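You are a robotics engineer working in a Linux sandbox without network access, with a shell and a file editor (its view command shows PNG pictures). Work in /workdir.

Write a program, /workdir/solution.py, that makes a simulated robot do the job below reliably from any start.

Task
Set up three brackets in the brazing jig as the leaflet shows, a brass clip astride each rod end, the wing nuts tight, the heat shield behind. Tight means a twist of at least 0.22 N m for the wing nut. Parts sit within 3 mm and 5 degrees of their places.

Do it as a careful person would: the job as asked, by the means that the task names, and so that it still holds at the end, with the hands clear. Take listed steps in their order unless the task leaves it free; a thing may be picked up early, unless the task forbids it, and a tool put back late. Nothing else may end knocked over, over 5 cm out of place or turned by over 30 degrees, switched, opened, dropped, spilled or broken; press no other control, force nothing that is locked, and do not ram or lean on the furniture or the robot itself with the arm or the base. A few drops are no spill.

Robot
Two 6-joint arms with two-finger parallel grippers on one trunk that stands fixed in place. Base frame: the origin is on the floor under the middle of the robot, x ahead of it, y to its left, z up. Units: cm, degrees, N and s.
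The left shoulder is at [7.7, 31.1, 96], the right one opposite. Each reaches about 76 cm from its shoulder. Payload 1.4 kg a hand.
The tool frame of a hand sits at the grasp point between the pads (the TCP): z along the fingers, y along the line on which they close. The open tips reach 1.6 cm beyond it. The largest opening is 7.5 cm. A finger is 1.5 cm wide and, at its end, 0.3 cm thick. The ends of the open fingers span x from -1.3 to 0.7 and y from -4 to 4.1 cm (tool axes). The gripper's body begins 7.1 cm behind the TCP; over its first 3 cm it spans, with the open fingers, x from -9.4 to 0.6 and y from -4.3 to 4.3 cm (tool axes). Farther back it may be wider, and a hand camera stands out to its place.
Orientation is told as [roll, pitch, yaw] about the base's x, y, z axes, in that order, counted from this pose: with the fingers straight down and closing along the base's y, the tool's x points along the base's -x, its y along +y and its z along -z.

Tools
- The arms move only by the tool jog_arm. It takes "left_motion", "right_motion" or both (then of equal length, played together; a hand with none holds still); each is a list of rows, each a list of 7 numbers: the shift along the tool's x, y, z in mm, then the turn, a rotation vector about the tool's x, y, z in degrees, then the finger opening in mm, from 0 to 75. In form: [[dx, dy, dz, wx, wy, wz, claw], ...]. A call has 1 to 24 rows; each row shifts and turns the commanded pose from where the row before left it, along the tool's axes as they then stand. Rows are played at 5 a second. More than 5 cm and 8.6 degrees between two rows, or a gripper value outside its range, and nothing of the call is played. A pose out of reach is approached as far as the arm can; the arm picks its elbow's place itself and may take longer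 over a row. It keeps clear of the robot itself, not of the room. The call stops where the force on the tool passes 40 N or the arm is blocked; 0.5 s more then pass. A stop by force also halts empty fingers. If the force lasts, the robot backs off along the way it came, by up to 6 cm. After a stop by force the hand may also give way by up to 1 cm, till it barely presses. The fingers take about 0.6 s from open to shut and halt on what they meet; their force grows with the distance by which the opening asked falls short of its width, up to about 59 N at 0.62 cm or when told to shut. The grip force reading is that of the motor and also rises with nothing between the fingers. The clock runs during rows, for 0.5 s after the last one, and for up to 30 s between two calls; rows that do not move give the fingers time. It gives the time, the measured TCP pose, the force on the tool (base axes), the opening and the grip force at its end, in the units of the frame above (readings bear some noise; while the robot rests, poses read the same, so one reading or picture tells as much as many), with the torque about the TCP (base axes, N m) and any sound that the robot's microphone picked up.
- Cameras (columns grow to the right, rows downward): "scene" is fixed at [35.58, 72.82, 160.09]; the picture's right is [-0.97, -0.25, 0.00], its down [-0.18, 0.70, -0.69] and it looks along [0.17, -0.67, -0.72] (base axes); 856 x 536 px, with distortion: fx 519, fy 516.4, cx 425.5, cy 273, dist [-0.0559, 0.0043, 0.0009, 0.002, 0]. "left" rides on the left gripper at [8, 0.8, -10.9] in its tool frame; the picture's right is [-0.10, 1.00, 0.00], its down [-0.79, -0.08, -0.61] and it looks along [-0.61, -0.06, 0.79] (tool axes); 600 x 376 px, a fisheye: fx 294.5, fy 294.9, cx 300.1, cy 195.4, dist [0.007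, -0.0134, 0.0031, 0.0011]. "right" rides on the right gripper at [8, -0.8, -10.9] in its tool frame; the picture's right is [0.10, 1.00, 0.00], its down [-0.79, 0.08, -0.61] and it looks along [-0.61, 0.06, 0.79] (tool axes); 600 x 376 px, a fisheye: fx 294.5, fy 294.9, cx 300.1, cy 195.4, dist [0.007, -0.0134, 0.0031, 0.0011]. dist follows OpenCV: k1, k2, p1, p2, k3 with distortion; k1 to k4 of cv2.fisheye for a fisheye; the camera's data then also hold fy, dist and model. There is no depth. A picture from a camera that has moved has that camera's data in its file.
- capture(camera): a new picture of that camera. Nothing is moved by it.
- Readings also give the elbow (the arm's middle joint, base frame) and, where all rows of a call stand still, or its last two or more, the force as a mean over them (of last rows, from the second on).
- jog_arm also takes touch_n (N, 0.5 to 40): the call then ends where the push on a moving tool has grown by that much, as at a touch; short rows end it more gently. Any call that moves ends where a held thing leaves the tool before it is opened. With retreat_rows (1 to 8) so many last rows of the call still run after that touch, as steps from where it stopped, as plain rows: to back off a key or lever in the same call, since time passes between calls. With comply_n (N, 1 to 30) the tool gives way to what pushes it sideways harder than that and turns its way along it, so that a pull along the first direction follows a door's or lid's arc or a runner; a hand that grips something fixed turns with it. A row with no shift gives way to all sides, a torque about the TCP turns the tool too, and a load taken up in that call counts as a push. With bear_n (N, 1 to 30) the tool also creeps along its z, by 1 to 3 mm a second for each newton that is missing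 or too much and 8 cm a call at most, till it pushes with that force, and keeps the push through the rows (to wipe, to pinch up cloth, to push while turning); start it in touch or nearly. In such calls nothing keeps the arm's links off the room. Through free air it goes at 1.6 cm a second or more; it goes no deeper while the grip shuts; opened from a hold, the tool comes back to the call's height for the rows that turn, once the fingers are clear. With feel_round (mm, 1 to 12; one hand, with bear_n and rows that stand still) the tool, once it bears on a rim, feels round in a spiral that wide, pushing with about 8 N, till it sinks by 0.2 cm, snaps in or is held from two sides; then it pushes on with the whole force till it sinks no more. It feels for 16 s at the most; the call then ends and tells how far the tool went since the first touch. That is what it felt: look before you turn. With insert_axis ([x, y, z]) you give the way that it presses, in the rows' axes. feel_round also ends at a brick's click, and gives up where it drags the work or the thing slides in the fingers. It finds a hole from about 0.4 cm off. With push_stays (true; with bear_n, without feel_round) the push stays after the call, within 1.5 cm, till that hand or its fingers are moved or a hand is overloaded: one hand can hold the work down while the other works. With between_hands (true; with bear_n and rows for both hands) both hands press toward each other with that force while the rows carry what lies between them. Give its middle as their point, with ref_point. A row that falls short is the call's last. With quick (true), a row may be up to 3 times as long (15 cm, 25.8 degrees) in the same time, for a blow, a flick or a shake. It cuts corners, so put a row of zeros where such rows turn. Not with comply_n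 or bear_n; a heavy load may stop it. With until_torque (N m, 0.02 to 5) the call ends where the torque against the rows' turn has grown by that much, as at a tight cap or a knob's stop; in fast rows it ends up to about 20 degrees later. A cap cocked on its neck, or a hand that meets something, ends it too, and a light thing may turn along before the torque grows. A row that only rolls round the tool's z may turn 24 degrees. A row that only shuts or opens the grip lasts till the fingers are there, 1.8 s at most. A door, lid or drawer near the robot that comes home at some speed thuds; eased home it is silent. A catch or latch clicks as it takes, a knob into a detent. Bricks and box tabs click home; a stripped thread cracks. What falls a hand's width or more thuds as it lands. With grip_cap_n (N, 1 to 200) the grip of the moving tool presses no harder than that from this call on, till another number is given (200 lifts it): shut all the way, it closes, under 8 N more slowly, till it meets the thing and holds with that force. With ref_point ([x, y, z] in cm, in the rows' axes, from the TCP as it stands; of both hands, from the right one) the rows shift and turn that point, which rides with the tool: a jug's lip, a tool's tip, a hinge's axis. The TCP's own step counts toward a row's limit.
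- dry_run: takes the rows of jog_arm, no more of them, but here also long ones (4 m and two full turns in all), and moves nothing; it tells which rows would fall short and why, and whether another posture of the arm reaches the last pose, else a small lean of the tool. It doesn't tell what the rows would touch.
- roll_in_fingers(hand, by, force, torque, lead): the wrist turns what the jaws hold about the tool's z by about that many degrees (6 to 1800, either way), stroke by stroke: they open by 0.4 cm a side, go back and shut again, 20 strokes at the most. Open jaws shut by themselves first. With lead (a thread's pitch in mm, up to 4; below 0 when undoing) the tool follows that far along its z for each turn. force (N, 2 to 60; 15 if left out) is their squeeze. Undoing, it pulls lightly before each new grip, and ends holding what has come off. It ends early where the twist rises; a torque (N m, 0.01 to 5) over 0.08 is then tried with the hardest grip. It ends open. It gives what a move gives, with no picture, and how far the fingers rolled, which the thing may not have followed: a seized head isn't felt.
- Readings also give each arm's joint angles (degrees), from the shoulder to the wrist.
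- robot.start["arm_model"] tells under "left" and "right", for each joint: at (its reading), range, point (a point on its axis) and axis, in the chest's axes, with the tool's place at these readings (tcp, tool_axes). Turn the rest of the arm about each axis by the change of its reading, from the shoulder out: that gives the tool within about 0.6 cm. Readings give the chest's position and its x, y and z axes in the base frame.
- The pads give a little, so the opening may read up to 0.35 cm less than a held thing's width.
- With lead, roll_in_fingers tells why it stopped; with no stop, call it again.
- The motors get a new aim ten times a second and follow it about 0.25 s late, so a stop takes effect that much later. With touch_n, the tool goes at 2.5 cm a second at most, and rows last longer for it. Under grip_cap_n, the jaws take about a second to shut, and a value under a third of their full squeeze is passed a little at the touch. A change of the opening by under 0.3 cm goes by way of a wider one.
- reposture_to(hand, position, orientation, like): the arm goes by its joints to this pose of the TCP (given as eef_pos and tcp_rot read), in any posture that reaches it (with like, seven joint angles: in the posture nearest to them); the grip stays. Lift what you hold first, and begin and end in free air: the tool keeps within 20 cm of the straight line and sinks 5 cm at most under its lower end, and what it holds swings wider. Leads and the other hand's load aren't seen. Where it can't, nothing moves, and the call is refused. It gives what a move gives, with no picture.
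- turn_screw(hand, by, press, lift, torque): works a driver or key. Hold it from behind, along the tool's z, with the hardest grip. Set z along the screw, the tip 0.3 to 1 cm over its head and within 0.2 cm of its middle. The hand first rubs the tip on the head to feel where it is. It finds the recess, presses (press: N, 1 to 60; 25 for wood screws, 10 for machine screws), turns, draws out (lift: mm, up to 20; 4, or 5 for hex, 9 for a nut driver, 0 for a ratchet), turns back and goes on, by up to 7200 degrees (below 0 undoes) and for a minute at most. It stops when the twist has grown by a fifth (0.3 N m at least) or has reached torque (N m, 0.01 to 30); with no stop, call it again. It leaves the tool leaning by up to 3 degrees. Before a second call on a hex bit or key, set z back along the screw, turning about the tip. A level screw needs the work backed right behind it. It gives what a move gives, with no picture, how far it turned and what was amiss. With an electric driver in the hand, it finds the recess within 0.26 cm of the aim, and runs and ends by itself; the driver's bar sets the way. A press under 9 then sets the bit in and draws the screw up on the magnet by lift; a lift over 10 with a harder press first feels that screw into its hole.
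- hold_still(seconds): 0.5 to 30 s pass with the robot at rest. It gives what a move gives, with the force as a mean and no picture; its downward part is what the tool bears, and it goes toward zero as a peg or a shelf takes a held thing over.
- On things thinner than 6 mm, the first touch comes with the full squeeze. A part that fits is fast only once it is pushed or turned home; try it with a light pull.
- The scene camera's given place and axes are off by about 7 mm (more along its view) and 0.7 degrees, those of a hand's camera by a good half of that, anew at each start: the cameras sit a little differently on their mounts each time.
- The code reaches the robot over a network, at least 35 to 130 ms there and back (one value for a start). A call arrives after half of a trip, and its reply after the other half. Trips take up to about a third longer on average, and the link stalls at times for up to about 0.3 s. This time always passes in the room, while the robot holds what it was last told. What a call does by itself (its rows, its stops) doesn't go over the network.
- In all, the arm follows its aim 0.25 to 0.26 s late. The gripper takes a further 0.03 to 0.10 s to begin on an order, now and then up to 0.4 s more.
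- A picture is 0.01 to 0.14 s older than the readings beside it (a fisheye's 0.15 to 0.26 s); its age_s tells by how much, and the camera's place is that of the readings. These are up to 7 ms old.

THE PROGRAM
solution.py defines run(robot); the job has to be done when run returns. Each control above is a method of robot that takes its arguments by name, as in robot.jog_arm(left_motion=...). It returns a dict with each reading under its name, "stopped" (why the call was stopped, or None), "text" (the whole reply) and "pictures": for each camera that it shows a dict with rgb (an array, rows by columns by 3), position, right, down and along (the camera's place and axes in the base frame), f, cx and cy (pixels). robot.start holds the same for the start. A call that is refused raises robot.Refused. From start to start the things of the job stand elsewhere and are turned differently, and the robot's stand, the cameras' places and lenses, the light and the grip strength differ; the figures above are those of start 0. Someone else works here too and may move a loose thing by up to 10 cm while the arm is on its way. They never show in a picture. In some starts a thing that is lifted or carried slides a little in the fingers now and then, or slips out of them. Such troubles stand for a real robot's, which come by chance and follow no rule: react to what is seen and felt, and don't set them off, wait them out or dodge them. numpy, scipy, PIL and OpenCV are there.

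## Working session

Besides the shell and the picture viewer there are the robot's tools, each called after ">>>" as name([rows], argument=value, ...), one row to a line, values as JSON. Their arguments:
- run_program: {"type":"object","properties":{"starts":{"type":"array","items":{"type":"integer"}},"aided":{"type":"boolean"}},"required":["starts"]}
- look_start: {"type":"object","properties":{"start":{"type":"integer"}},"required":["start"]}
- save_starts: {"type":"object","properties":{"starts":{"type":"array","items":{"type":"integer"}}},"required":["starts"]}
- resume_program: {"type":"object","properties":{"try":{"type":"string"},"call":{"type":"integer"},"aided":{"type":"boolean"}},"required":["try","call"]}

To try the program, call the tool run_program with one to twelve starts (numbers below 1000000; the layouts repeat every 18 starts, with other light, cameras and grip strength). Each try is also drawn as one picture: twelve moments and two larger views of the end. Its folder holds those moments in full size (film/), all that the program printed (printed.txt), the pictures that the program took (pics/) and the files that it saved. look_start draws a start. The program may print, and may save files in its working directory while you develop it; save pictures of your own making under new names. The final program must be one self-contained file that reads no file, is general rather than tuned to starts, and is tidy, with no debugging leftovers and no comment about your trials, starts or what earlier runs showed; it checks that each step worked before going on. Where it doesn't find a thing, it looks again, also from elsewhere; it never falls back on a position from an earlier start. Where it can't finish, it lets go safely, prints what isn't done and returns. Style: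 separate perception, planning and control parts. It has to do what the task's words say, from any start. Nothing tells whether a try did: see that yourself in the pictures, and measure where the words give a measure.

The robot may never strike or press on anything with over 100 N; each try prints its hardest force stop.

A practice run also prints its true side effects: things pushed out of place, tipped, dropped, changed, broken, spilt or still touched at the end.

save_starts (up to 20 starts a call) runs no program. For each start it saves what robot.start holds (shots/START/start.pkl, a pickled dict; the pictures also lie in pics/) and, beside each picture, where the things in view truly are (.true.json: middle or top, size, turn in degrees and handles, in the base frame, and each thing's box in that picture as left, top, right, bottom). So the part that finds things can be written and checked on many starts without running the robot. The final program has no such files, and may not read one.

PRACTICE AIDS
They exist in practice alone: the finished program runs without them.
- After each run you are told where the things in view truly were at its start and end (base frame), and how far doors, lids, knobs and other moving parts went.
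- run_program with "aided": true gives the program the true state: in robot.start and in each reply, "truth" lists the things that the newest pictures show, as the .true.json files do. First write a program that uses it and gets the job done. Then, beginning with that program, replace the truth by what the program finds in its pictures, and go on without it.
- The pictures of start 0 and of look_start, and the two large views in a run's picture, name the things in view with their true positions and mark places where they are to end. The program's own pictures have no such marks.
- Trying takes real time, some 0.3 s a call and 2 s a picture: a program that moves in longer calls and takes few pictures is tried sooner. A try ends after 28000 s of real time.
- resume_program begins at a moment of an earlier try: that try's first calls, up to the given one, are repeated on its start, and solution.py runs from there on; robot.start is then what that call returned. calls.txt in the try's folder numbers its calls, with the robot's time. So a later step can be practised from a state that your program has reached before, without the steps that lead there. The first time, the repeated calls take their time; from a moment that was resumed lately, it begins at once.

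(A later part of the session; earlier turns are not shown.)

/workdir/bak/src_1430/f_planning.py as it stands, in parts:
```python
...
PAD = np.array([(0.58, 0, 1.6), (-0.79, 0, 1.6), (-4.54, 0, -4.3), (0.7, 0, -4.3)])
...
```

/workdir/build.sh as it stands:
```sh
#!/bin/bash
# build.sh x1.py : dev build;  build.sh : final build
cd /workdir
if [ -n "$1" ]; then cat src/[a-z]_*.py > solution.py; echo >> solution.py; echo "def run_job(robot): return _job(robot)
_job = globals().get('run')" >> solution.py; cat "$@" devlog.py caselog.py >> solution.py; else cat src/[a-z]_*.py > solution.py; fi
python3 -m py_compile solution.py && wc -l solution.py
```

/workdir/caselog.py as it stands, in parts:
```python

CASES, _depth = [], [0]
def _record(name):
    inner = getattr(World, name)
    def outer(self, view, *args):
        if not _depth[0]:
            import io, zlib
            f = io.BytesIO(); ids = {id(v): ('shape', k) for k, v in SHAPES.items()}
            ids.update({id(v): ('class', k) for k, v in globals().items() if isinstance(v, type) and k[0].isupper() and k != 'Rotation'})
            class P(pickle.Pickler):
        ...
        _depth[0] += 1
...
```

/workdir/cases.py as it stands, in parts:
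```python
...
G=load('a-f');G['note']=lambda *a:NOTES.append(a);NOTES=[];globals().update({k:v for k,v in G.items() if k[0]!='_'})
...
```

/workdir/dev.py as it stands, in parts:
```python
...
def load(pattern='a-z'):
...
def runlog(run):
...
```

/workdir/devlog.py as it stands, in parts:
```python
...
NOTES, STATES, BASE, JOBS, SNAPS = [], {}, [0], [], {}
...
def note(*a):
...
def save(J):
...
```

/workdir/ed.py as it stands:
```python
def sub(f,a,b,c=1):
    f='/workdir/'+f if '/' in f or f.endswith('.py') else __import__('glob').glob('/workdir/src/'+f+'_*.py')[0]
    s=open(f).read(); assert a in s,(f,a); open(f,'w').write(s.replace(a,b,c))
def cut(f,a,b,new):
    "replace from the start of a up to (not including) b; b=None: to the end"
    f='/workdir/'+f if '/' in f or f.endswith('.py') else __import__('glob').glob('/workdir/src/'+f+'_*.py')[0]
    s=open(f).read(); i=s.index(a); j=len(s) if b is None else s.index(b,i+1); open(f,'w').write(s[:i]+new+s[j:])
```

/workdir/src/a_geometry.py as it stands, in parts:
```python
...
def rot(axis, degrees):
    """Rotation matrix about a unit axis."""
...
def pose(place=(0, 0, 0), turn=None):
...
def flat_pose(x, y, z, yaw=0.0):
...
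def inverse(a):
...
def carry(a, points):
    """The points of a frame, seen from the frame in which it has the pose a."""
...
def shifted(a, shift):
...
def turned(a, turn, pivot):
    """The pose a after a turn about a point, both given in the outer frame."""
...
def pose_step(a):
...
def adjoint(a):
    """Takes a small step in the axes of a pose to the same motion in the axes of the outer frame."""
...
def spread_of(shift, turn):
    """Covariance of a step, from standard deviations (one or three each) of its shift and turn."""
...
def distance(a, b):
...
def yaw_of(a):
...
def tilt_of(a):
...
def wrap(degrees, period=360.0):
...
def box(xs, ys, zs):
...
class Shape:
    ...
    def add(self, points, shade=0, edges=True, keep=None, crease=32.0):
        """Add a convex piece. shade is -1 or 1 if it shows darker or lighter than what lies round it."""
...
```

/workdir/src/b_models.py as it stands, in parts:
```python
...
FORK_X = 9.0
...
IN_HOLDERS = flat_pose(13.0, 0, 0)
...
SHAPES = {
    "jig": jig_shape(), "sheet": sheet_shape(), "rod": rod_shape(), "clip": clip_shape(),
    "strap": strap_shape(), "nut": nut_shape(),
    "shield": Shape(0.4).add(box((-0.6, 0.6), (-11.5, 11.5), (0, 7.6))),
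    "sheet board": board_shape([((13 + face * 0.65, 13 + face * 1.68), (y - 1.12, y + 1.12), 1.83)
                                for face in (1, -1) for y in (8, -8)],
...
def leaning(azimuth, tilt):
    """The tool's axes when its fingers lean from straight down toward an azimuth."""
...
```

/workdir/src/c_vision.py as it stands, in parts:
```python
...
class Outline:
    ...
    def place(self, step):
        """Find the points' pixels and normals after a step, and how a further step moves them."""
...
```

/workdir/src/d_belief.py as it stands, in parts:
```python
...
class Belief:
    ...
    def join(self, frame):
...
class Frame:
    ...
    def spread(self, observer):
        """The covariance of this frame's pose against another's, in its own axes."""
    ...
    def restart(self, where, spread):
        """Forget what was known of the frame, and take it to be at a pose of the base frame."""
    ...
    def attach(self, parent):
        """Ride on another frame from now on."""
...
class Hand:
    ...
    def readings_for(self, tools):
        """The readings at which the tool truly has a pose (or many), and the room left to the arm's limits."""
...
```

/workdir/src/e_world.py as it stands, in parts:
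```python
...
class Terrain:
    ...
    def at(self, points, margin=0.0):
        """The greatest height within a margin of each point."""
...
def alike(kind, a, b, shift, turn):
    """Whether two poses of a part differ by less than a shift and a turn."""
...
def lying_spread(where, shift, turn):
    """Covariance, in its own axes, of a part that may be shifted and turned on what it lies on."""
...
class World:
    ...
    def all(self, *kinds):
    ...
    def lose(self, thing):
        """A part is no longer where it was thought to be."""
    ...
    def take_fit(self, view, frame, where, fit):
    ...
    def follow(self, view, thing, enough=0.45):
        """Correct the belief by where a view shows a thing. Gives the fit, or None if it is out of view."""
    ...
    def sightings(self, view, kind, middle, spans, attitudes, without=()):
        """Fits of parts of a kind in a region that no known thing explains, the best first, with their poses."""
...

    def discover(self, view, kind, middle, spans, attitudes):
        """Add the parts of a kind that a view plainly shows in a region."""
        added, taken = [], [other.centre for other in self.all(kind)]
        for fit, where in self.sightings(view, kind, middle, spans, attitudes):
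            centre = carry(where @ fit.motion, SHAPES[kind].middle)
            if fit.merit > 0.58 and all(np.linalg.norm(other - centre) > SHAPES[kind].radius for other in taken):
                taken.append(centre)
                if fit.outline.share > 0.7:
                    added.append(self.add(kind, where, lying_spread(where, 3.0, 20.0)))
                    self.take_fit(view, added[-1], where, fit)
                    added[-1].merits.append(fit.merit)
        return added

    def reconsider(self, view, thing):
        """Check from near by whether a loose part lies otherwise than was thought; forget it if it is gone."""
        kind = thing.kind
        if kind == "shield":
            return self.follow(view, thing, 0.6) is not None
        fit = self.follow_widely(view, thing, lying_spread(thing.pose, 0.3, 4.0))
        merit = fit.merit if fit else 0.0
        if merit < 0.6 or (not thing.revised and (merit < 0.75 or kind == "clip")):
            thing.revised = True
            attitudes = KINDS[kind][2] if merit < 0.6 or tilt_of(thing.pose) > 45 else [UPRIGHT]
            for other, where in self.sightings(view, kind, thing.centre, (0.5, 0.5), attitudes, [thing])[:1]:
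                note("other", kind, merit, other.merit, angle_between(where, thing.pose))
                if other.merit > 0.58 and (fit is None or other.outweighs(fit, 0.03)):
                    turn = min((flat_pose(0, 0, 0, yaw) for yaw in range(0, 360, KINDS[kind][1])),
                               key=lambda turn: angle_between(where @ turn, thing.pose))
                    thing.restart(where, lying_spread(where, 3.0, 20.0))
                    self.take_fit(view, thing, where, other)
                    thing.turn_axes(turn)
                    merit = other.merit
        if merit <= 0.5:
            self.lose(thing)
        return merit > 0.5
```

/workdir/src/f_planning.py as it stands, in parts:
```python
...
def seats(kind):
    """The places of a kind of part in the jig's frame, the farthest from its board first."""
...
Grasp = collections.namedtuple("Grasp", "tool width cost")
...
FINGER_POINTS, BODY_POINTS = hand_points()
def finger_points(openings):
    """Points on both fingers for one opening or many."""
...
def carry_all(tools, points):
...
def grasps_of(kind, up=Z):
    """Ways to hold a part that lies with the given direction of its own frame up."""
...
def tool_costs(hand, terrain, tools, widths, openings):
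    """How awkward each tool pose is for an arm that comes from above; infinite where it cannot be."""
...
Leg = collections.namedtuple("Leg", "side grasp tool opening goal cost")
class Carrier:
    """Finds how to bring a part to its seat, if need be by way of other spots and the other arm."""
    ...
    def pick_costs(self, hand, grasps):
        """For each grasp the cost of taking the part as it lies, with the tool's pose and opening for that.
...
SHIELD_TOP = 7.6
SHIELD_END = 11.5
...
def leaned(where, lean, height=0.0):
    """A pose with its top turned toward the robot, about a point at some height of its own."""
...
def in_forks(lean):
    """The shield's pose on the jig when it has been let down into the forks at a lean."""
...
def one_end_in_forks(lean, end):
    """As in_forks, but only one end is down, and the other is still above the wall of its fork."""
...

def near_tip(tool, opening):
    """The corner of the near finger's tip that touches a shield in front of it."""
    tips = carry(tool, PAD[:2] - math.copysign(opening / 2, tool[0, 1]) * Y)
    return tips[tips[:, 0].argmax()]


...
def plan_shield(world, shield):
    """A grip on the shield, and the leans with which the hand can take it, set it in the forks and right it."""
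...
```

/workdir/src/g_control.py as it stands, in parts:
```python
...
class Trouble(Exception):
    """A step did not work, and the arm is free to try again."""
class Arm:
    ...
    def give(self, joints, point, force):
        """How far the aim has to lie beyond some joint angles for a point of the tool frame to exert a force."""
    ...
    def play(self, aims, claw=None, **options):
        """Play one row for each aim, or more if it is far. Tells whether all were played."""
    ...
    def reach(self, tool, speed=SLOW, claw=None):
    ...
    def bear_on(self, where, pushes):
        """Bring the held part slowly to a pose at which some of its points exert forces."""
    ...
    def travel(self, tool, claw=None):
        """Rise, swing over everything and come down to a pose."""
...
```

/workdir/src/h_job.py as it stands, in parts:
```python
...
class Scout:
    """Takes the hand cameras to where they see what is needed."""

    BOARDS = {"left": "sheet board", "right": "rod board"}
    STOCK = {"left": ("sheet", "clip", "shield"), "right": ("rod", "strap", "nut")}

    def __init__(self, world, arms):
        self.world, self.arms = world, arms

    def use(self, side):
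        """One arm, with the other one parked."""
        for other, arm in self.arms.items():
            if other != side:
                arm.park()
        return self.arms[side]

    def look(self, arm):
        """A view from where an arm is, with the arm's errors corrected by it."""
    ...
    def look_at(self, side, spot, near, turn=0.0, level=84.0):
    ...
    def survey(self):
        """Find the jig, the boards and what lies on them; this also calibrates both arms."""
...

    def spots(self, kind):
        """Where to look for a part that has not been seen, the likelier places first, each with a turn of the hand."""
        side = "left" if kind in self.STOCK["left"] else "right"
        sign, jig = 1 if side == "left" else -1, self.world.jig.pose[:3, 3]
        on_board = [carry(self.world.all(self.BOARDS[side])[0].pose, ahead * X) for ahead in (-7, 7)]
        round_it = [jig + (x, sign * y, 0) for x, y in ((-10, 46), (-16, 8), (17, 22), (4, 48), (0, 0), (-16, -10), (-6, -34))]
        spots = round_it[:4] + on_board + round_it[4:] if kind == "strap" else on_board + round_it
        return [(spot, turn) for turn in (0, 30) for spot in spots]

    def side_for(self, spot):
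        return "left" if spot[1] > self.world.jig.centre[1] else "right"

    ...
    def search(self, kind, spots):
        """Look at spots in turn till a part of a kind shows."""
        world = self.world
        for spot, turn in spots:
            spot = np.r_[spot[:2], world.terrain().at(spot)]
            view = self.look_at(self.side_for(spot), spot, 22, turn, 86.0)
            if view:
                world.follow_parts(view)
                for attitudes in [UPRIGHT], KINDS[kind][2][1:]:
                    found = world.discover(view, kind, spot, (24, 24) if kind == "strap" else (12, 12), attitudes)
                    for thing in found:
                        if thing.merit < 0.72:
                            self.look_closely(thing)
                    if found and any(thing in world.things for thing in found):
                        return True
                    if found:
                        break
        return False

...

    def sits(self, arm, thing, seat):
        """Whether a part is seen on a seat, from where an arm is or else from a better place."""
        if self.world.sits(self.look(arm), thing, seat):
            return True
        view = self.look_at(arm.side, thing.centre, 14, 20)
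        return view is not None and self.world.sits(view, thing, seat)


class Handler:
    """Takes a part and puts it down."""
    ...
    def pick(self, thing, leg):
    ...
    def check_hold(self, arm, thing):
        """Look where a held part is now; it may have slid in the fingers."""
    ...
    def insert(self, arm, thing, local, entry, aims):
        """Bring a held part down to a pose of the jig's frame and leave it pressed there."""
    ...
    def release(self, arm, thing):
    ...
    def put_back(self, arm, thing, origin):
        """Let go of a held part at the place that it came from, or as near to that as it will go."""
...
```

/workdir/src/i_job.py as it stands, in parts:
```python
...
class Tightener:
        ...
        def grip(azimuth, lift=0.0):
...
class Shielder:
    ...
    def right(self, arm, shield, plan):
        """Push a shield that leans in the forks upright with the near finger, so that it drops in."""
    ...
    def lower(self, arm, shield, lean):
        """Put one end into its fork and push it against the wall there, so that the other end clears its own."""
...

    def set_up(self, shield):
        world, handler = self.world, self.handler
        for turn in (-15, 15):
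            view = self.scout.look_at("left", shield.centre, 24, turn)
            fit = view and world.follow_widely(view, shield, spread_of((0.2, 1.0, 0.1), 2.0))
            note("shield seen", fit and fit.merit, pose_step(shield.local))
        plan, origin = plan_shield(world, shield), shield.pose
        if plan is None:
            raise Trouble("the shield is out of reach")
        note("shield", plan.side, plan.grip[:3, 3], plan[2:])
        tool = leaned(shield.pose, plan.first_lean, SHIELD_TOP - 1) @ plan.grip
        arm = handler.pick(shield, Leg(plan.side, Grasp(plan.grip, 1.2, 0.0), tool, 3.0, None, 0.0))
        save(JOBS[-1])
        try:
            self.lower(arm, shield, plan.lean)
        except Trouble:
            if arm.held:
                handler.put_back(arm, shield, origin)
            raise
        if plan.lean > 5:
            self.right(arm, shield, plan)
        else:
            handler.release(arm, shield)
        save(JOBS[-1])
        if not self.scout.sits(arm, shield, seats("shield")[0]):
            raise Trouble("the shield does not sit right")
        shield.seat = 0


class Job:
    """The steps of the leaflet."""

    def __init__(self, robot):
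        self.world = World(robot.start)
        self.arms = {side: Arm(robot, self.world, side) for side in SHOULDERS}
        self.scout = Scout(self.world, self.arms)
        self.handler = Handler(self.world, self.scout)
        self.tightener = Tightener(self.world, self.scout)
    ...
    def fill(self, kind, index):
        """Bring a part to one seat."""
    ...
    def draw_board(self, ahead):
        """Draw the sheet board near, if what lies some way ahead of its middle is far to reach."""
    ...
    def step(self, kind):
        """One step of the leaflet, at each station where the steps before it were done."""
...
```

View /workdir/v/a.png

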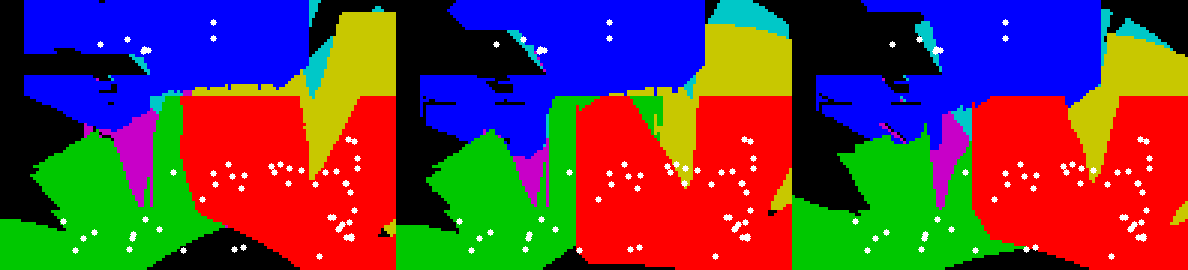

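```bash
cd /workdir; python3 - <<'E'
from ed import *
cut('h','    def spots','    def side_for','''    def spots(self, kind):
        """Where to look for a part that has not been seen, the likelier places first, each with a turn of the hand."""
        side = "left" if kind in self.STOCK["left"] else "right"
        sign, jig = 1 if side == "left" else -1, self.world.jig.pose[:3, 3]
        board = self.world.all(self.BOARDS[side])[0]
        on_board = [(carry(board.pose, ahead * X), 0) for ahead in (-7, 7)]
        round_it = [(jig + (x, sign * y, 0), -sign * turn) for x, y, turn in self.ROUND_THE_JIG]
        spots = round_it[:5] + on_board + round_it[5:] if kind == "strap" else on_board + round_it
        return spots + [(spot, 30 * sign if turn == 0 else 0) for spot, turn in spots]

''')
sub('h','''"right": ("rod", "strap", "nut")}
''','''"right": ("rod", "strap", "nut")}
    # Spots ahead of the jig's middle and toward a board's side, with a turn of the hand toward the jig.
    ROUND_THE_JIG = ((-16, 46, 0), (-17, 13, 0), (16, 20, 25), (-2, 48, 0), (-19, 30, 0), (0, 0, 0), (-17, -10, 0),
                     (16, 40, 0), (-6, -34, 0))
''')
sub('h','''(24, 24) if kind == "strap" else (12, 12), attitudes)
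''','''(24, 24) if kind == "strap" else (12, 12), attitudes, True)
''')
cut('e','    def discover','    def reconsider','''    def discover(self, view, kind, middle, spans, attitudes, glimpses=False):
        """Add the parts of a kind that a view plainly shows in a region; those of which it has a glimpse are in doubt."""
        added, taken = [], [other.centre for other in self.all(kind)]
        for fit, where in self.sightings(view, kind, middle, spans, attitudes):
            centre, whole = carry(where @ fit.motion, SHAPES[kind].middle), fit.outline.share > 0.7
            if fit.merit > 0.58 and all(np.linalg.norm(other - centre) > SHAPES[kind].radius for other in taken):
                taken.append(centre)
                if whole or (glimpses and fit.merit > 0.7):
                    added.append(self.add(kind, where, lying_spread(where, 3.0, 20.0)))
                    self.take_fit(view, added[-1], where, fit)
                    added[-1].merits.append(fit.merit if whole else 0.55)
        return added

''')
sub('e','''        if merit <= 0.5:
            self.lose(thing)
        return merit > 0.5''','''        thing.merits.append(merit)
        if merit <= 0.5:
            self.lose(thing)
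        return merit > 0.5''')

# shield
sub('f','''def near_tip(''','''def cocked(end):
    """The shield's pose on the jig when it stands in the forks with one end on top of the wall."""
    return turned(flat_pose(FORK_X, 0.3 * end, 0), rot(X, 4.9 * end), np.array([FORK_X, (0.3 - SHIELD_END) * end, 0]))


def end_push(world, shield, end):
    """An arm and the pose in which its shut fingers touch an end face of the shield; None if there is none."""
    terrain, points, found = world.terrain([shield]), finger_points(0.0), []
    spot, outward = carry(shield.pose, (0, end * SHIELD_END, 2.0)), end * world.jig.pose[:3, 1]
    for (side, hand), azimuth, tilt in itertools.product(world.hands.items(), range(-60, 61, 10), range(10, 65, 5)):
        tool = pose(spot - leaning(azimuth, tilt) @ PAD[:2].mean(0), leaning(azimuth, tilt))
        local = carry(inverse(shield.pose) @ tool, points)
        beside = local[np.abs(local[:, 0]) < 0.7]
        lap = (SHIELD_END - end * beside[:, 1]).max()
        tools = np.array([shifted(tool, (lap + way) * outward) for way in (-0.8, 0.8)])
        cost = tool_costs(hand, terrain, tools, np.zeros(2), np.zeros(2)).max()
        found.append((cost + 4 * lap + tilt / 50, side, shifted(tool, lap * outward)))
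    cost, side, tool = min(found, key=lambda row: row[0])
    return (side, tool) if np.isfinite(cost) else None


def near_tip(''')
cut('i','    def set_up','class Job','''    def push_home(self, shield):
        """Push the raised end of a cocked shield off the wall of its fork."""
        world, end = self.world, 1 if shield.pose[2, 1] * (inverse(self.world.jig.pose) @ shield.pose)[1, 1] ** 2 > 0 else -1
        push = end_push(world, shield, end)
        if push is None:
            raise Trouble("the shield is cocked, and its raised end is out of reach")
        arm, touch, inward = self.scout.use(push[0]), inverse(shield.pose) @ push[1], -end * world.jig.pose[:3, 1]
        arm.travel(shifted(shield.pose @ touch, 2.0 * Z - 1.2 * inward), 0.0)
        world.follow(self.scout.look(arm), shield)
        arm.reach(shifted(shield.pose @ touch, -0.6 * inward))
        lap = end * (inverse(world.jig.pose) @ shield.pose)[1, 3]
        joints = arm.hand.readings_for(shifted(shield.pose @ touch, max(lap, 0.2) * inward))[0]
        aim = joints + arm.give(joints, PAD[0], 2.0 * inward)
        arm.play([*np.linspace(arm.aim, aim, 9)[1:], aim, aim])
        note("push", end, lap, pose_step(inverse(shield.pose @ touch) @ arm.tool))
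        arm.reach(shifted(arm.tool, -1.5 * inward))

    def carry_over(self, shield):
        """Take the shield out of its holders and put it into the forks."""
        world, handler = self.world, self.handler
        plan, origin = plan_shield(world, shield), shield.pose
        if plan is None:
            raise Trouble("the shield is out of reach")
        note("shield", plan.side, plan.grip[:3, 3], plan[2:])
        tool = leaned(shield.pose, plan.first_lean, SHIELD_TOP - 1) @ plan.grip
        arm = handler.pick(shield, Leg(plan.side, Grasp(plan.grip, 1.2, 0.0), tool, 3.0, None, 0.0))
        save(JOBS[-1])
        try:
            self.lower(arm, shield, plan.lean)
        except Trouble:
            if arm.held:
                handler.put_back(arm, shield, origin)
            raise
        if plan.lean > 5:
            self.right(arm, shield, plan)
        else:
            handler.release(arm, shield)
        save(JOBS[-1])

    def locate(self, shield):
        """See whether the shield stands in the forks or in its holders, first where it was last."""
        world = self.world
        jig, board = world.jig, world.all("sheet board")[0]
        places = [(jig, [seats("shield")[0], cocked(1), cocked(-1)]), (board, [IN_HOLDERS])]
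        places.sort(key=lambda place: distance(place[0].pose @ place[1][0], shield.pose))
        for (fixture, poses), turn in itertools.product(places, (-15, 15)):
            view = self.scout.look_at("left", carry(fixture.pose @ poses[0], shield.shape.middle), 24, turn)
            if view and world.recognise(view, shield, fixture, poses, spread_of((0.1, 0.25 if fixture is jig else 1.2, 0.1), 1.0)):
                return fixture
        raise Trouble("the shield stands neither in its holders nor in the forks")

    def set_up(self, shield):
        world, problem = self.world, "the shield would not sit"
        for attempt in range(7):
            in_jig = self.locate(shield) is world.jig
            note("shield seen", in_jig, pose_step(shield.local))
            if in_jig and alike("shield", shield.local, seats("shield")[0], 0.28, 2.5):
                shield.seat = 0
                return
            try:
                if in_jig:
                    self.push_home(shield)
                else:
                    self.carry_over(shield)
            except Trouble as trouble:
                note("trouble", str(trouble))
                problem = str(trouble)
        raise Trouble(problem)


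''')
sub('i','''1 if shield.pose[2, 1] * (inverse(self.world.jig.pose) @ shield.pose)[1, 1] ** 2 > 0 else -1''','''1 if shield.local[2, 1] > 0 else -1''')
sub('i','for attempt in range(7)','for _ in range(7)')
sub('e','''    def sits(self''','''    def recognise(self, view, thing, fixture, poses, doubt):
        """Find a thing near one of some poses in the frame of a fixture. Tells if it was seen."""
        found = []
        for local in poses:
            where, to_own = fixture.pose @ local, adjoint(inverse(local))
            blur = to_own @ fixture.spread(view.camera) @ to_own.T
            fit = self.fit(view, where, [(thing.shape, where)], doubt + blur, [thing], 4)
            note("recognise", fit and fit.merit, fit and pose_step(fit.motion))
            if fit and fit.merit > 0.6:
                found.append((fit, where))
        if found:
            fit, where = max(found, key=lambda pair: pair[0].evidence)
            if thing not in self.things:
                self.things.append(thing)
            thing.attach(fixture)
            thing.restart(where, doubt)
            self.take_fit(view, thing, where, fit)
        return bool(found)

    def sits(self''')
E
grep -n "def shield_grip" -B6 src/f_planning.py | head -12; cat x9.py
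```

```text
308-SHIELD_TOP = 7.6
309-SHIELD_END = 11.5
310-# By its lean, where the middle of the shield's underside comes to rest in the forks: ahead of its seat and above it.
311-FORK_RESTS = np.array([(0, 0, 0), (5, 0.09, 0.05), (10, 0.1, 1.08), (20, 0.13, 1.61), (30, 0.19, 1.84), (45, 0.48, 2.09)])
312-
313-
314:def shield_grip(along, slant, side):
def main(robot):
    J=Job(robot);W=J.world;J.scout.survey()
    for t in W.things: note('found',t.kind,t.centre,yaw_of(t.pose),np.array(t.merits))
    J.fill('sheet',0);save(J)
    J.draw_board(13.0);save(J)
    try: J.shielder.set_up(W.all('shield')[0])
    except Trouble as e: print(e)
    save(J)
    print(J.shielder.shift_board(J.board_home))
    for a in J.arms.values(): a.park()
```

```bash
cd /workdir; cat > xb.py <<'E'
def main(robot):
    J=Job(robot);W=J.world;J.scout.survey();J.step('rod');save(J)
    J.scout.search('strap',J.scout.spots('strap')[2:3])
    for t in W.all('strap'): note('found',t.kind,t.centre,yaw_of(t.pose),np.array(t.merits))
    far=max(W.all('strap'),key=lambda t:t.centre[0])
    for t in W.all('strap'): t.failures=0 if t is far else 20
    try: J.fill('strap',2)
    except Trouble as e: print(e)
    if 'SHIELD' in globals():
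        J.fill('sheet',0);save(J)
        J.draw_board(13.0);save(J)
        off=.45*(1 if W.jig.pose[1,3]<-7 else -1)
        def lower(arm,shield,lean):
            end=-1 if off>0 else 1
            level,tipped=in_forks(lean),one_end_in_forks(lean,end)
            J.handler.insert(arm,shield,shifted(tipped,off*Y),2.74-carry(level,shield.shape.corners)[:,2].min(),Handler.AIMS)
            arm.bear_on(W.jig.pose@shifted(level,off*Y),[(11.5*Y,-.5*Z),(-11.5*Y,-.5*Z)]);J.handler.check_hold(arm,shield)
        J.shielder.lower=lower
        global save
        try: J.shielder.set_up(W.all('shield')[0])
        except Trouble as e: print(e)
SHIELD=1
E
sed -i 's/^        global save$//; s/^def main(robot):/def main(robot):\n    global save/; s/        J.shielder.lower=lower/        J.shielder.lower=lower;save=lambda j:0/' xb.py; ./build.sh xb.py
```

```text
2694 solution.py
```

>>> run_program(starts=[4,7], aided=true)

```text
start 4: the program ran to its end; ended at 1514 s after 1211 calls; force stops 0; side effects: none; picture: runs/033_start4/film.png
truly, at the start (base frame, cm): sheet offcut middle [43.3, 31.1, 75.9], turned -91.0 degrees; bent rod middle [62.4, -34.8, 76.2], turned -90.0 degrees; clamp strap middle [70.7, -25.9, 74.7], turned 86.0 degrees; brass clip middle [43.3, 21.8, 75.3], turned -93.0 degrees; brass clip middle [43.0, 17.0, 75.3], turned -100.0 degrees; sheet offcut middle [51.3, 30.6, 75.9], turned -96.0 degrees; bent rod middle [62.3, -43.0, 76.2], turned -93.0 degrees; clamp strap middle [50.1, -42.8, 75.6], turned -4.0 degrees; brass clip middle [50.8, 21.4, 75.3], turned -86.0 degrees; brass clip middle [50.5, 16.6, 75.3], turned -93.0 degrees; sheet offcut middle [59.3, 30.2, 75.9], turned -92.0 degrees; bent rod middle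 [62.2, -51.2, 76.2], turned -89.0 degrees; clamp strap middle [50.6, -47.7, 75.6], turned 157.0 degrees; brass clip middle [58.3, 20.9, 75.3], turned -79.0 degrees; brass clip middle [58.0, 16.1, 75.3], turned -86.0 degrees; heat shield middle [67.5, 24.6, 78.7], turned -93.0 degrees
truly, at the end (base frame, cm): sheet offcut middle [43.1, 31.0, 75.9], turned -92.0 degrees; bent rod middle [55.5, -22.1, 82.5], turned -90.0 degrees; clamp strap middle [70.7, -25.9, 74.7], turned 86.0 degrees; brass clip middle [43.3, 21.8, 75.3], turned -93.0 degrees; brass clip middle [43.0, 17.0, 75.3], turned -100.0 degrees; sheet offcut middle [51.2, 30.8, 75.9], turned -97.0 degrees; bent rod middle [55.5, -10.6, 82.5], turned -90.0 degrees; clamp strap middle [55.5, -22.0, 83.1], turned 92.0 degrees; brass clip middle [50.8, 21.4, 75.3], turned -86.0 degrees; brass clip middle [50.5, 16.6, 75.3], turned -93.0 degrees; sheet offcut middle [58.6, 29.9, 75.9], turned -92.0 degrees; bent rod middle [55.5, 0.9, 82.5], turned -89.0 degrees; clamp strap middle [50.6, -47.7, 75.6], turned 157.0 degrees; brass clip middle [58.3, 20.9, 75.3], turned -79.0 degrees; brass clip middle [58.0, 16.1, 75.3], turned -86.0 degrees; heat shield middle [67.5, 24.6, 78.7], turned -93.0 degrees
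Traceback (most recent call last):
  File "solution.py", line 2667, in run
    try: main(ROBOT)
         ~~~~^^^^^^^
  File "solution.py", line 2599, in main
    J.fill('sheet',0);save(J)
    ~~~~~~^^^^^^^^^^^
  File "solution.py", line 2501, in fill
    raise Trouble(f"a {kind} would not sit")
<run_path>.Trouble: a sheet would not sit
real 2772 cpu 261 calls 1212

start 7: the program ran to its end; ended at 1032 s after 722 calls; force stops 2, the hardest at 40 N; side effects: none; picture: runs/033_start7/film.png
truly, at the start (base frame, cm): sheet offcut middle [46.0, 35.4, 75.9], turned -87.0 degrees; bent rod middle [61.5, -29.2, 76.2], turned -87.0 degrees; clamp strap middle [70.5, -21.2, 74.7], turned 172.0 degrees; brass clip middle [46.7, 26.1, 75.3], turned -89.0 degrees; brass clip middle [46.8, 21.3, 75.3], turned -96.0 degrees; sheet offcut middle [53.9, 35.6, 75.9], turned -92.0 degrees; bent rod middle [61.9, -37.4, 76.2], turned -90.0 degrees; clamp strap middle [43.9, -55.5, 74.7], turned -134.0 degrees; brass clip middle [54.2, 26.3, 75.3], turned -82.0 degrees; brass clip middle [54.3, 21.5, 75.3], turned -89.0 degrees; sheet offcut middle [61.9, 35.8, 75.9], turned -88.0 degrees; bent rod middle [62.2, -45.6, 76.2], turned -86.0 degrees; clamp strap middle [51.5, -43.2, 75.6], turned -127.0 degrees; brass clip middle [61.7, 26.5, 75.3], turned -75.0 degrees; brass clip middle [61.8, 21.7, 75.3], turned -82.0 degrees; heat shield middle [70.6, 30.9, 78.7], turned -89.0 degrees
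truly, at the end (base frame, cm): sheet offcut middle [45.9, 35.8, 75.9], turned -87.0 degrees; bent rod middle [55.5, 5.9, 82.5], turned -90.0 degrees; clamp strap middle [70.5, -21.2, 74.7], turned 172.0 degrees; brass clip middle [46.7, 26.1, 75.3], turned -89.0 degrees; brass clip middle [46.8, 21.3, 75.3], turned -96.0 degrees; sheet offcut middle [53.9, 35.6, 75.9], turned -90.0 degrees; bent rod middle [55.5, -5.6, 82.5], turned -90.0 degrees; clamp strap middle [43.9, -55.5, 74.7], turned -134.0 degrees; brass clip middle [54.2, 26.3, 75.3], turned -82.0 degrees; brass clip middle [54.3, 21.5, 75.3], turned -89.0 degrees; sheet offcut middle [59.9, 35.4, 75.7], turned -85.0 degrees; bent rod middle [55.5, -17.1, 82.5], turned -89.0 degrees; clamp strap middle [55.6, -17.1, 83.1], turned -87.0 degrees; brass clip middle [61.7, 26.5, 75.3], turned -75.0 degrees; brass clip middle [61.8, 21.7, 75.3], turned -82.0 degrees; heat shield middle [70.6, 30.9, 78.7], turned -89.0 degrees
Traceback (most recent call last):
  File "solution.py", line 2667, in run
    try: main(ROBOT)
         ~~~~^^^^^^^
  File "solution.py", line 2599, in main
    J.fill('sheet',0);save(J)
    ~~~~~~^^^^^^^^^^^
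  File "solution.py", line 2501, in fill
    raise Trouble(f"a {kind} would not sit")
<run_path>.Trouble: a sheet would not sit
real 1828 cpu 190 calls 722
```

```bash
cd /workdir; for r in 033_start4 033_start7; do python3 notes.py $r '^(leg|trouble|found|resync|STOP|saved)' 0 800| sed 's/the commanded pose is now the measured one//g' | cut -c1-2300; done
```

```text
39 saved 39 | 39 leg rod 0 right 7.06 [62.23 -51.56 76.22] 29.26 5.44 | 71 saved 71 | 71 leg rod 1 right 6.74 [62.30 -43.27 76.20] 23.61 5.44 | 99 saved 99 | 99 leg rod 2 right 6.74 [62.32 -34.98 76.19] 24.07 5.44 | 128 saved 128 | 134 found strap [50.30 -47.93 75.58] 66.97 [.88 .97] | 134 found strap [49.86 -43.01 75.58] 86.11 [.98 .99] | 134 found strap [70.57 -26.08 74.72] 175.95 [.55 .86] | 134 saved 134 | 134 leg strap 2 right 6.33 [49.86 -43.01 75.58] 25.70 6.38 | 167 saved 167 | 167 leg sheet 0 left 12.94 [43.16 30.98 75.90] 24.87 4.82 | 271 trouble a sheet would not go in | 271 leg sheet 0 left 12.94 [43.14 31.06 75.98] 24.70 4.82 | 374 trouble a sheet would not go in | 374 leg sheet 0 left 12.95 [51.24 30.56 75.90] 25.22 4.82 | 480 trouble a sheet would not go in | 480 leg sheet 0 left 12.94 [51.27 30.58 75.97] 24.83 4.82 | 583 trouble a sheet would not go in | 583 leg sheet 0 left 15.79 [59.21 30.08 75.90] 30.25 4.82 | 683 trouble a sheet would not go in | 683 leg sheet 0 left 13.15 [58.41 29.83 75.85] 19.74 4.82 | 683 resync [-.04 -2.43 4.09 -2.66 -.51 .04] | 794 trouble a sheet would not go in | 794 leg sheet 0 left 12.94 [43.02 31.11 76.01] 24.08 4.82 | 
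39 saved 39 | 39 leg rod 0 right 7.26 [61.63 -29.53 76.19] 39.12 5.44 | 69 saved 69 | 69 leg rod 1 right 6.74 [62.02 -37.71 76.19] 23.72 5.44 | 99 saved 99 | 99 leg rod 2 right 6.82 [62.16 -45.87 76.23] 29.12 5.44 | 129 saved 129 | 135 found strap [51.31 -43.40 75.59] 143.48 [.93 .93] | 135 found strap [70.36 -21.40 74.68] 82.25 [.55 .81] | 135 saved 135 | 135 leg strap 2 right 6.33 [51.31 -43.40 75.59] 25.69 6.38 | 166 saved 166 | 166 leg sheet 0 left 9.94 [45.74 35.30 75.90] 45.01 4.82 | 213 resync [.07 2.72 -5.95 2.93 .12 .41] | 229 trouble the sheet has shifted too far in the fingers | 229 leg sheet 0 left 9.82 [45.74 35.32 75.96] 44.02 4.82 | 311 trouble the sheet has shifted too far in the fingers | 311 leg sheet 0 left 10.65 [53.74 35.49 75.91] 40.21 4.82 | 324 resync [1.10 2.53 -.70 -5.27 3.10 1.72] | 335 trouble a sheet is held awkwardly | 335 leg sheet 0 left 10.65 [53.69 35.43 75.95] 38.52 4.82 | 380 resync [.15 2.53 -4.64 5.15 .77 -.60] | 397 trouble the sheet has shifted too far in the fingers | 397 leg sheet 0 left 14.24 [61.76 35.68 75.91] 45.28 4.82 | 415 STOP stopped in row 5 (left hand): the force on the tool passed its limit at 40 N (the readings are from after the stop);  | 417 STOP stopped in row 4 (left hand): the force on the tool passed its limit at 40 N (the readings are from after the stop);  | 419 trouble a sheet is held awkwardly | 419 leg sheet 0 left 16.53 [60.28 35.08 75.76] 14.30 4.82 | 431 trouble the fingers missed a sheet | 431 leg sheet 0 left 9.67 [45.78 35.41 75.91] 44.00 4.82 | 472 resync [.14 3.27 -7.32 5.24 -.06 -.22] | 488 trouble the sheet has shifted too far in the fingers | 488 leg sheet 0 left 10.68 [45.72 35.42 75.92] 39.06 4.82 | 559 resync [-.13 1.84 -4.20 3.97 .93 -.20] | 575 trouble the sheet has shifted too far in the fingers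 | 575 leg sheet 0 left 10.76 [53.62 35.51 75.98] 38.82 4.82 | 637 trouble the sheet has shifted too far in the fingers | 637 leg sheet 0 left 10.77 [53.63 35.35 75.99] 38.97 4.82 | 721 trouble the sheet has shifted too far in the fingers | 
```

```bash
cd /workdir; python3 notes.py 033_start7 '^(?!fix)' 397 420| sed 's/the commanded pose is now the measured one//g'; python3 - <<'E'
from dev import *
d,L,N=runlog('033_start7')
for i in range(404,420):
    r=L[i][2];s='left'
    if L[i][0]!='capture': print(i,L[i][0],len(L[i][1].get(s+'_motion',[])),r.get(s+'_eef_pos'),r.get(s+'_tcp_rot'),r.get(s+'_joint angles'),r.get(s+'_gripper_width'),r.get(s+'_wrist_force'),'short' in r['text'])
E
cat > st.py <<'E'
from cases import *
import types
G.update(load('a-i'));G['note']=lambda *a:NOTES.append(a);globals().update({k:v for k,v in G.items() if k[0]!='_'})
def state(run,call):
    class U(pickle.Unpickler):
        def persistent_load(s,p): return G['SHAPES'][p[1]] if p[0]=='shape' else None if p[0]=='robot' else G[p[1]]
    return U(io.BytesIO(pickle.load(open('/workdir/runs/'+run+'/states.pkl','rb'))[call])).load()
E
cat > s.py <<'E'
from st import *
for run,c in (('033_start4',134),('033_start7',135)):
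    J=state(run,c);W=J.world;th=max(W.all('strap'),key=lambda t:t.centre[0]);h=W.hands['right']
    print(h.joints.offsets,h.base.pose[:3,3],W.jig.pose[:3,3],th.centre,tilt_of(th.pose))
    C=Carrier(W,th);g=grasps_of('strap');c,t,o=C.pick_costs(h,g);print(np.sort(c)[:5])
E
python3 s.py
```

```text
397 trouble the sheet has shifted too far in the fingers | 397 leg sheet 0 left 14.24 [61.76 35.68 75.91] 45.28 4.82 | 404 sink [-.13 -.04 .91] -.07 | 405 sink [-.08 -.06 .29] -.06 | 406 sink [.04 .03 .04] .01 | 407 grip sheet 4.82 4.70 25.80 [-.04 -.03 .06 -14.48 -.75 -14.00] | 410 wider sheet .52 .90 [.01 -1.19 .13 -.21 1.08 .15] | 410 held sheet .90 [-.85 0 2.21 -100.63 -99.65 41.34] | 413 held sheet .90 [-.87 .01 2.25 -100.68 -99.51 41.23] | 415 STOP stopped in row 5 (left hand): the force on the tool passed its limit at 40 N (the readings are from after the stop);  | 417 STOP stopped in row 4 (left hand): the force on the tool passed its limit at 40 N (the readings are from after the stop);  | 419 wider sheet .46 .69 [-.38 -.23 -.46 2.27 -4.97 -2.32] | 419 other sheet .69 .69 6.55 | 419 trouble a sheet is held awkwardly | 419 leg sheet 0 left 16.53 [60.28 35.08 75.76] 14.30 4.82 | 
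404 jog_arm 3 [61.54, 37.65, 77.94] [3.5, -44.0, -69.8] [-16.3, 76.0, 0.0, 32.7, 62.8, 46.6, -81.3] 6.62 [-4.9, -0.8, 1.3] False
405 jog_arm 3 [61.56, 37.6, 77.3] [3.4, -44.0, -69.8] [-16.3, 76.8, 0.0, 32.4, 62.2, 46.6, -81.2] 6.62 [-9.9, -3.5, 2.2] False
406 jog_arm 2 [61.66, 37.67, 77.05] [3.6, -44.0, -69.8] [-16.3, 77.3, 0.0, 31.9, 62.1, 46.6, -81.2] 6.62 [-0.7, -0.3, 1.5] False
407 jog_arm 2 [61.81, 37.61, 76.99] [4.0, -44.9, -70.2] [-16.5, 77.5, 0.0, 32.1, 61.5, 45.7, -81.4] 4.7 [8.3, 3.7, 3.0] False
408 jog_arm 5 [61.87, 37.62, 79.65] [4.2, -45.2, -70.0] [-16.5, 75.6, 0.0, 30.0, 65.1, 45.4, -81.0] 4.7 [-2.0, -0.8, -2.5] False
409 hold_still 0 [61.74, 37.56, 79.65] [3.7, -45.2, -69.7] [-16.5, 75.6, 0.0, 29.9, 65.5, 45.4, -81.0] 4.7 [-2.6, -0.9, -3.0] False
411 jog_arm 11 [60.48, 38.11, 77.15] [16.9, -40.6, -99.4] [-17.3, 84.2, 0.0, 17.8, 79.6, 46.6, -111.0] 4.7 [-19.0, -7.1, -1.1] False
412 hold_still 0 [60.49, 38.12, 77.16] [16.9, -40.6, -99.4] [-17.3, 84.2, 0.0, 17.7, 79.7, 46.6, -111.0] 4.7 [-19.6, -6.4, 0.4] False
414 jog_arm 4 [60.38, 38.55, 77.7] [17.3, -40.3, -99.9] [-17.7, 84.7, 0.0, 15.3, 81.8, 46.8, -112.0] 4.7 [0.1, -1.0, 1.1] False
415 jog_arm 5 [60.33, 38.33, 77.01] [17.5, -44.6, -97.3] [-18.5, 82.9, 0.0, 21.9, 77.0, 42.8, -109.4] 4.7 [-20.5, -6.1, 1.5] False
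416 jog_arm 2 [60.67, 38.27, 77.24] [18.6, -44.3, -98.3] [-18.4, 82.7, 0.0, 21.8, 76.5, 42.7, -109.5] 5.92 [6.3, 2.9, -2.2] False
417 jog_arm 6 [60.45, 38.07, 77.2] [18.1, -44.7, -98.3] [-18.3, 82.8, 0.0, 21.8, 77.2, 42.5, -110.0] 5.92 [6.5, 1.1, -0.6] False
418 hold_still 0 [60.43, 38.05, 77.18] [18.1, -44.8, -98.3] [-18.3, 82.8, 0.0, 21.9, 77.2, 42.5, -109.9] 5.92 [5.1, 2.8, 0.1] False
[ 0.01  0.1   0.13 -0.22 -0.74  2.89] [  5.69 -30.15  95.91] [ 55.39 -10.75  81.22] [ 70.57 -26.08  74.72] 0.6889645746400959
[inf inf inf inf inf]
[ 0.02  0.3  -0.03 -0.92  0.12 -0.65] [  5.38 -30.17  95.86] [55.42 -5.8  81.22] [ 70.36 -21.4   74.68] 0.619097726200744
[inf inf inf inf inf]
```

```bash
cd /workdir; cat > s.py <<'E'
from st import *
for run,c in (('033_start4',134),('033_start7',135)):
    J=state(run,c);W=J.world;th=max(W.all('strap'),key=lambda t:t.centre[0]);h=W.hands['right'];T=W.terrain([th])
    O=np.array([(az,t,r) for az in range(-30,100,4) for t in range(20,80,3) for r in range(-120,121,6)])
    R=np.array([leaning(az,t)@rot(Z,r) for az,t,r in O])
    ax=R[:,:,1];roll=np.degrees(np.arcsin(abs(ax[:,2])));sk=abs(wrap(np.degrees(np.arctan2(ax[:,1],ax[:,0]))-yaw_of(th.pose),180))
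    for along in (-2.8,-2,-1,0,1,2,2.8):
        P=carry(th.pose,(0,along,0));res=[]
        for op,m in ((3.2,1.2),(3.2,.4),(0,1.0)):
            fp=finger_points(op);low=(fp@R.transpose(0,2,1))[...,2].min(1)
            tools=np.tile(np.eye(4),(len(O),1,1));tools[:,:3,:3]=R;tools[:,:3,3]=P-R@PAD[0];tools[:,2,3]=(74.15 if op else 75.35)-low
            room=h.readings_for(tools)[1];k=np.flatnonzero(room>1.5);tools=tools[k]
            b=carry_all(tools,BODY_POINTS);cl=(b[...,2]-T.at(b,m)).min(1)
            f=carry_all(tools,fp);cf=(f[...,2]-T.at(f,.2)).min(1)
            k=k[(cl>m/3)&(cf>0)]
            if not len(k): res.append('none');continue
            i=k[(1.5*roll+sk)[k].argmin()];j=k[room[k].argmax()]
            res.append('n=%d roll %.0f skew %.0f %s room %.0f'%(len(k),roll[i],sk[i],O[i],room[i]) if op else 'top n=%d %s room %.0f'%(len(k),O[j],room[j]))
        print('   ',P[:2],' | '.join(res))
E
python3 s.py
```

```text
    [ 70.78 -23.29] none | none | none
    [ 70.72 -24.08] none | none | none
    [ 70.65 -25.08] none | none | none
    [ 70.58 -26.08] n=1 roll 49 skew 24 [ 38  50 102] room 5 | n=6 roll 49 skew 24 [ 38  50 102] room 5 | top n=2 [ 38  50 102] room 5
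    [ 70.51 -27.08] n=20 roll 37 skew 8 [ 34  41 114] room 3 | n=60 roll 37 skew 3 [ 38  44 120] room 3 | top n=55 [ 26  50 108] room 26
    [ 70.44 -28.07] n=79 roll 32 skew 2 [ 26  35 114] room 4 | n=183 roll 29 skew 2 [ 22  32 114] room 3 | top n=205 [ 18  50 102] room 32
    [ 70.38 -28.87] n=65 roll 14 skew 24 [ 50  50 -18] room 4 | n=150 roll 28 skew 0 [ 10  29 102] room 3 | top n=370 [ 14  47 102] room 33
    [ 73.13 -21.77] n=2 roll 49 skew 71 [ 30  50 102] room 5 | n=14 roll 43 skew 73 [ 26  44 102] room 2 | top n=4 [ 30  50 108] room 7
    [ 72.34 -21.66] n=4 roll 46 skew 70 [ 30  47 102] room 6 | n=23 roll 41 skew 60 [22 41 90] room 2 | top n=5 [ 30  50 102] room 10
    [ 71.35 -21.52] n=5 roll 44 skew 61 [30 44 96] room 5 | n=19 roll 28 skew 22 [38 53 36] room 3 | top n=13 [ 30  47 102] room 12
    [ 70.36 -21.39] n=6 roll 44 skew 57 [34 44 96] room 5 | n=20 roll 48 skew 12 [46 59 60] room 3 | top n=10 [ 38  50 102] room 9
    [ 69.36 -21.25] n=3 roll 47 skew 40 [42 47 90] room 2 | n=10 roll 52 skew 6 [46 56 72] room 5 | top n=6 [42 53 96] room 11
    [ 68.37 -21.12] none | none | none
    [ 67.58 -21.01] none | none | none
```

```bash
cd /workdir; cat > s.py <<'E'
from st import *
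J=state('033_start7',135);W=J.world;th=max(W.all('strap'),key=lambda t:t.centre[0]);h=W.hands['right']
B=W.all('rod board')[0];print(B.pose[:3,3],yaw_of(B.pose),W.jig.pose[:3,3])
C=Carrier(W,th);g=grasps_of('strap');own=np.array([x.cost for x in g]);print(len(g))
G['slants']=lambda k:list(itertools.product((0,15,-15,30,-30),(0,14,-14)))
t0=time.time()
for y in (-22,-24,-26,-28,-31):
    row=[]
    for x in (68,70,72,74):
        s=[]
        for yaw in (0,45,90,135):
            th.local=flat_pose(x,y,74.0,yaw-90);P=carry(th.pose,box((-1,1),np.linspace(-3.2,3.2,9),(0,)))
            if C.terrain.at(P).max()>74.2: s.append(' .');continue
            c=(C.pick_costs(h,g)[0]+own).min();s.append('%2.0f'%c if c<99 else ' x')
        row.append(' '.join(s))
    print(y,' | '.join(row),'%.0fs'%(time.time()-t0),flush=True)
E
timeout 500 python3 s.py
```

```text
[ 54.31 -37.87  74.88] 2.073105486659841 [55.42 -5.8  81.22]
490
-22  .  .  x  . |  x  x  x  x |  x  x 11  x |  x  x  x  x 41s
-24  .  .  .  . | 12  .  .  x |  9  .  7  x |  x  7 12  x 72s
-26  .  .  .  . |  .  .  .  . |  .  .  4  5 |  6  5  7  4 88s
-28  .  .  .  . |  .  .  .  . |  .  .  3  . |  5  5  8  5 101s
-31  .  .  .  . |  .  .  .  . |  .  .  2  . |  2  5  6  5 113s
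```

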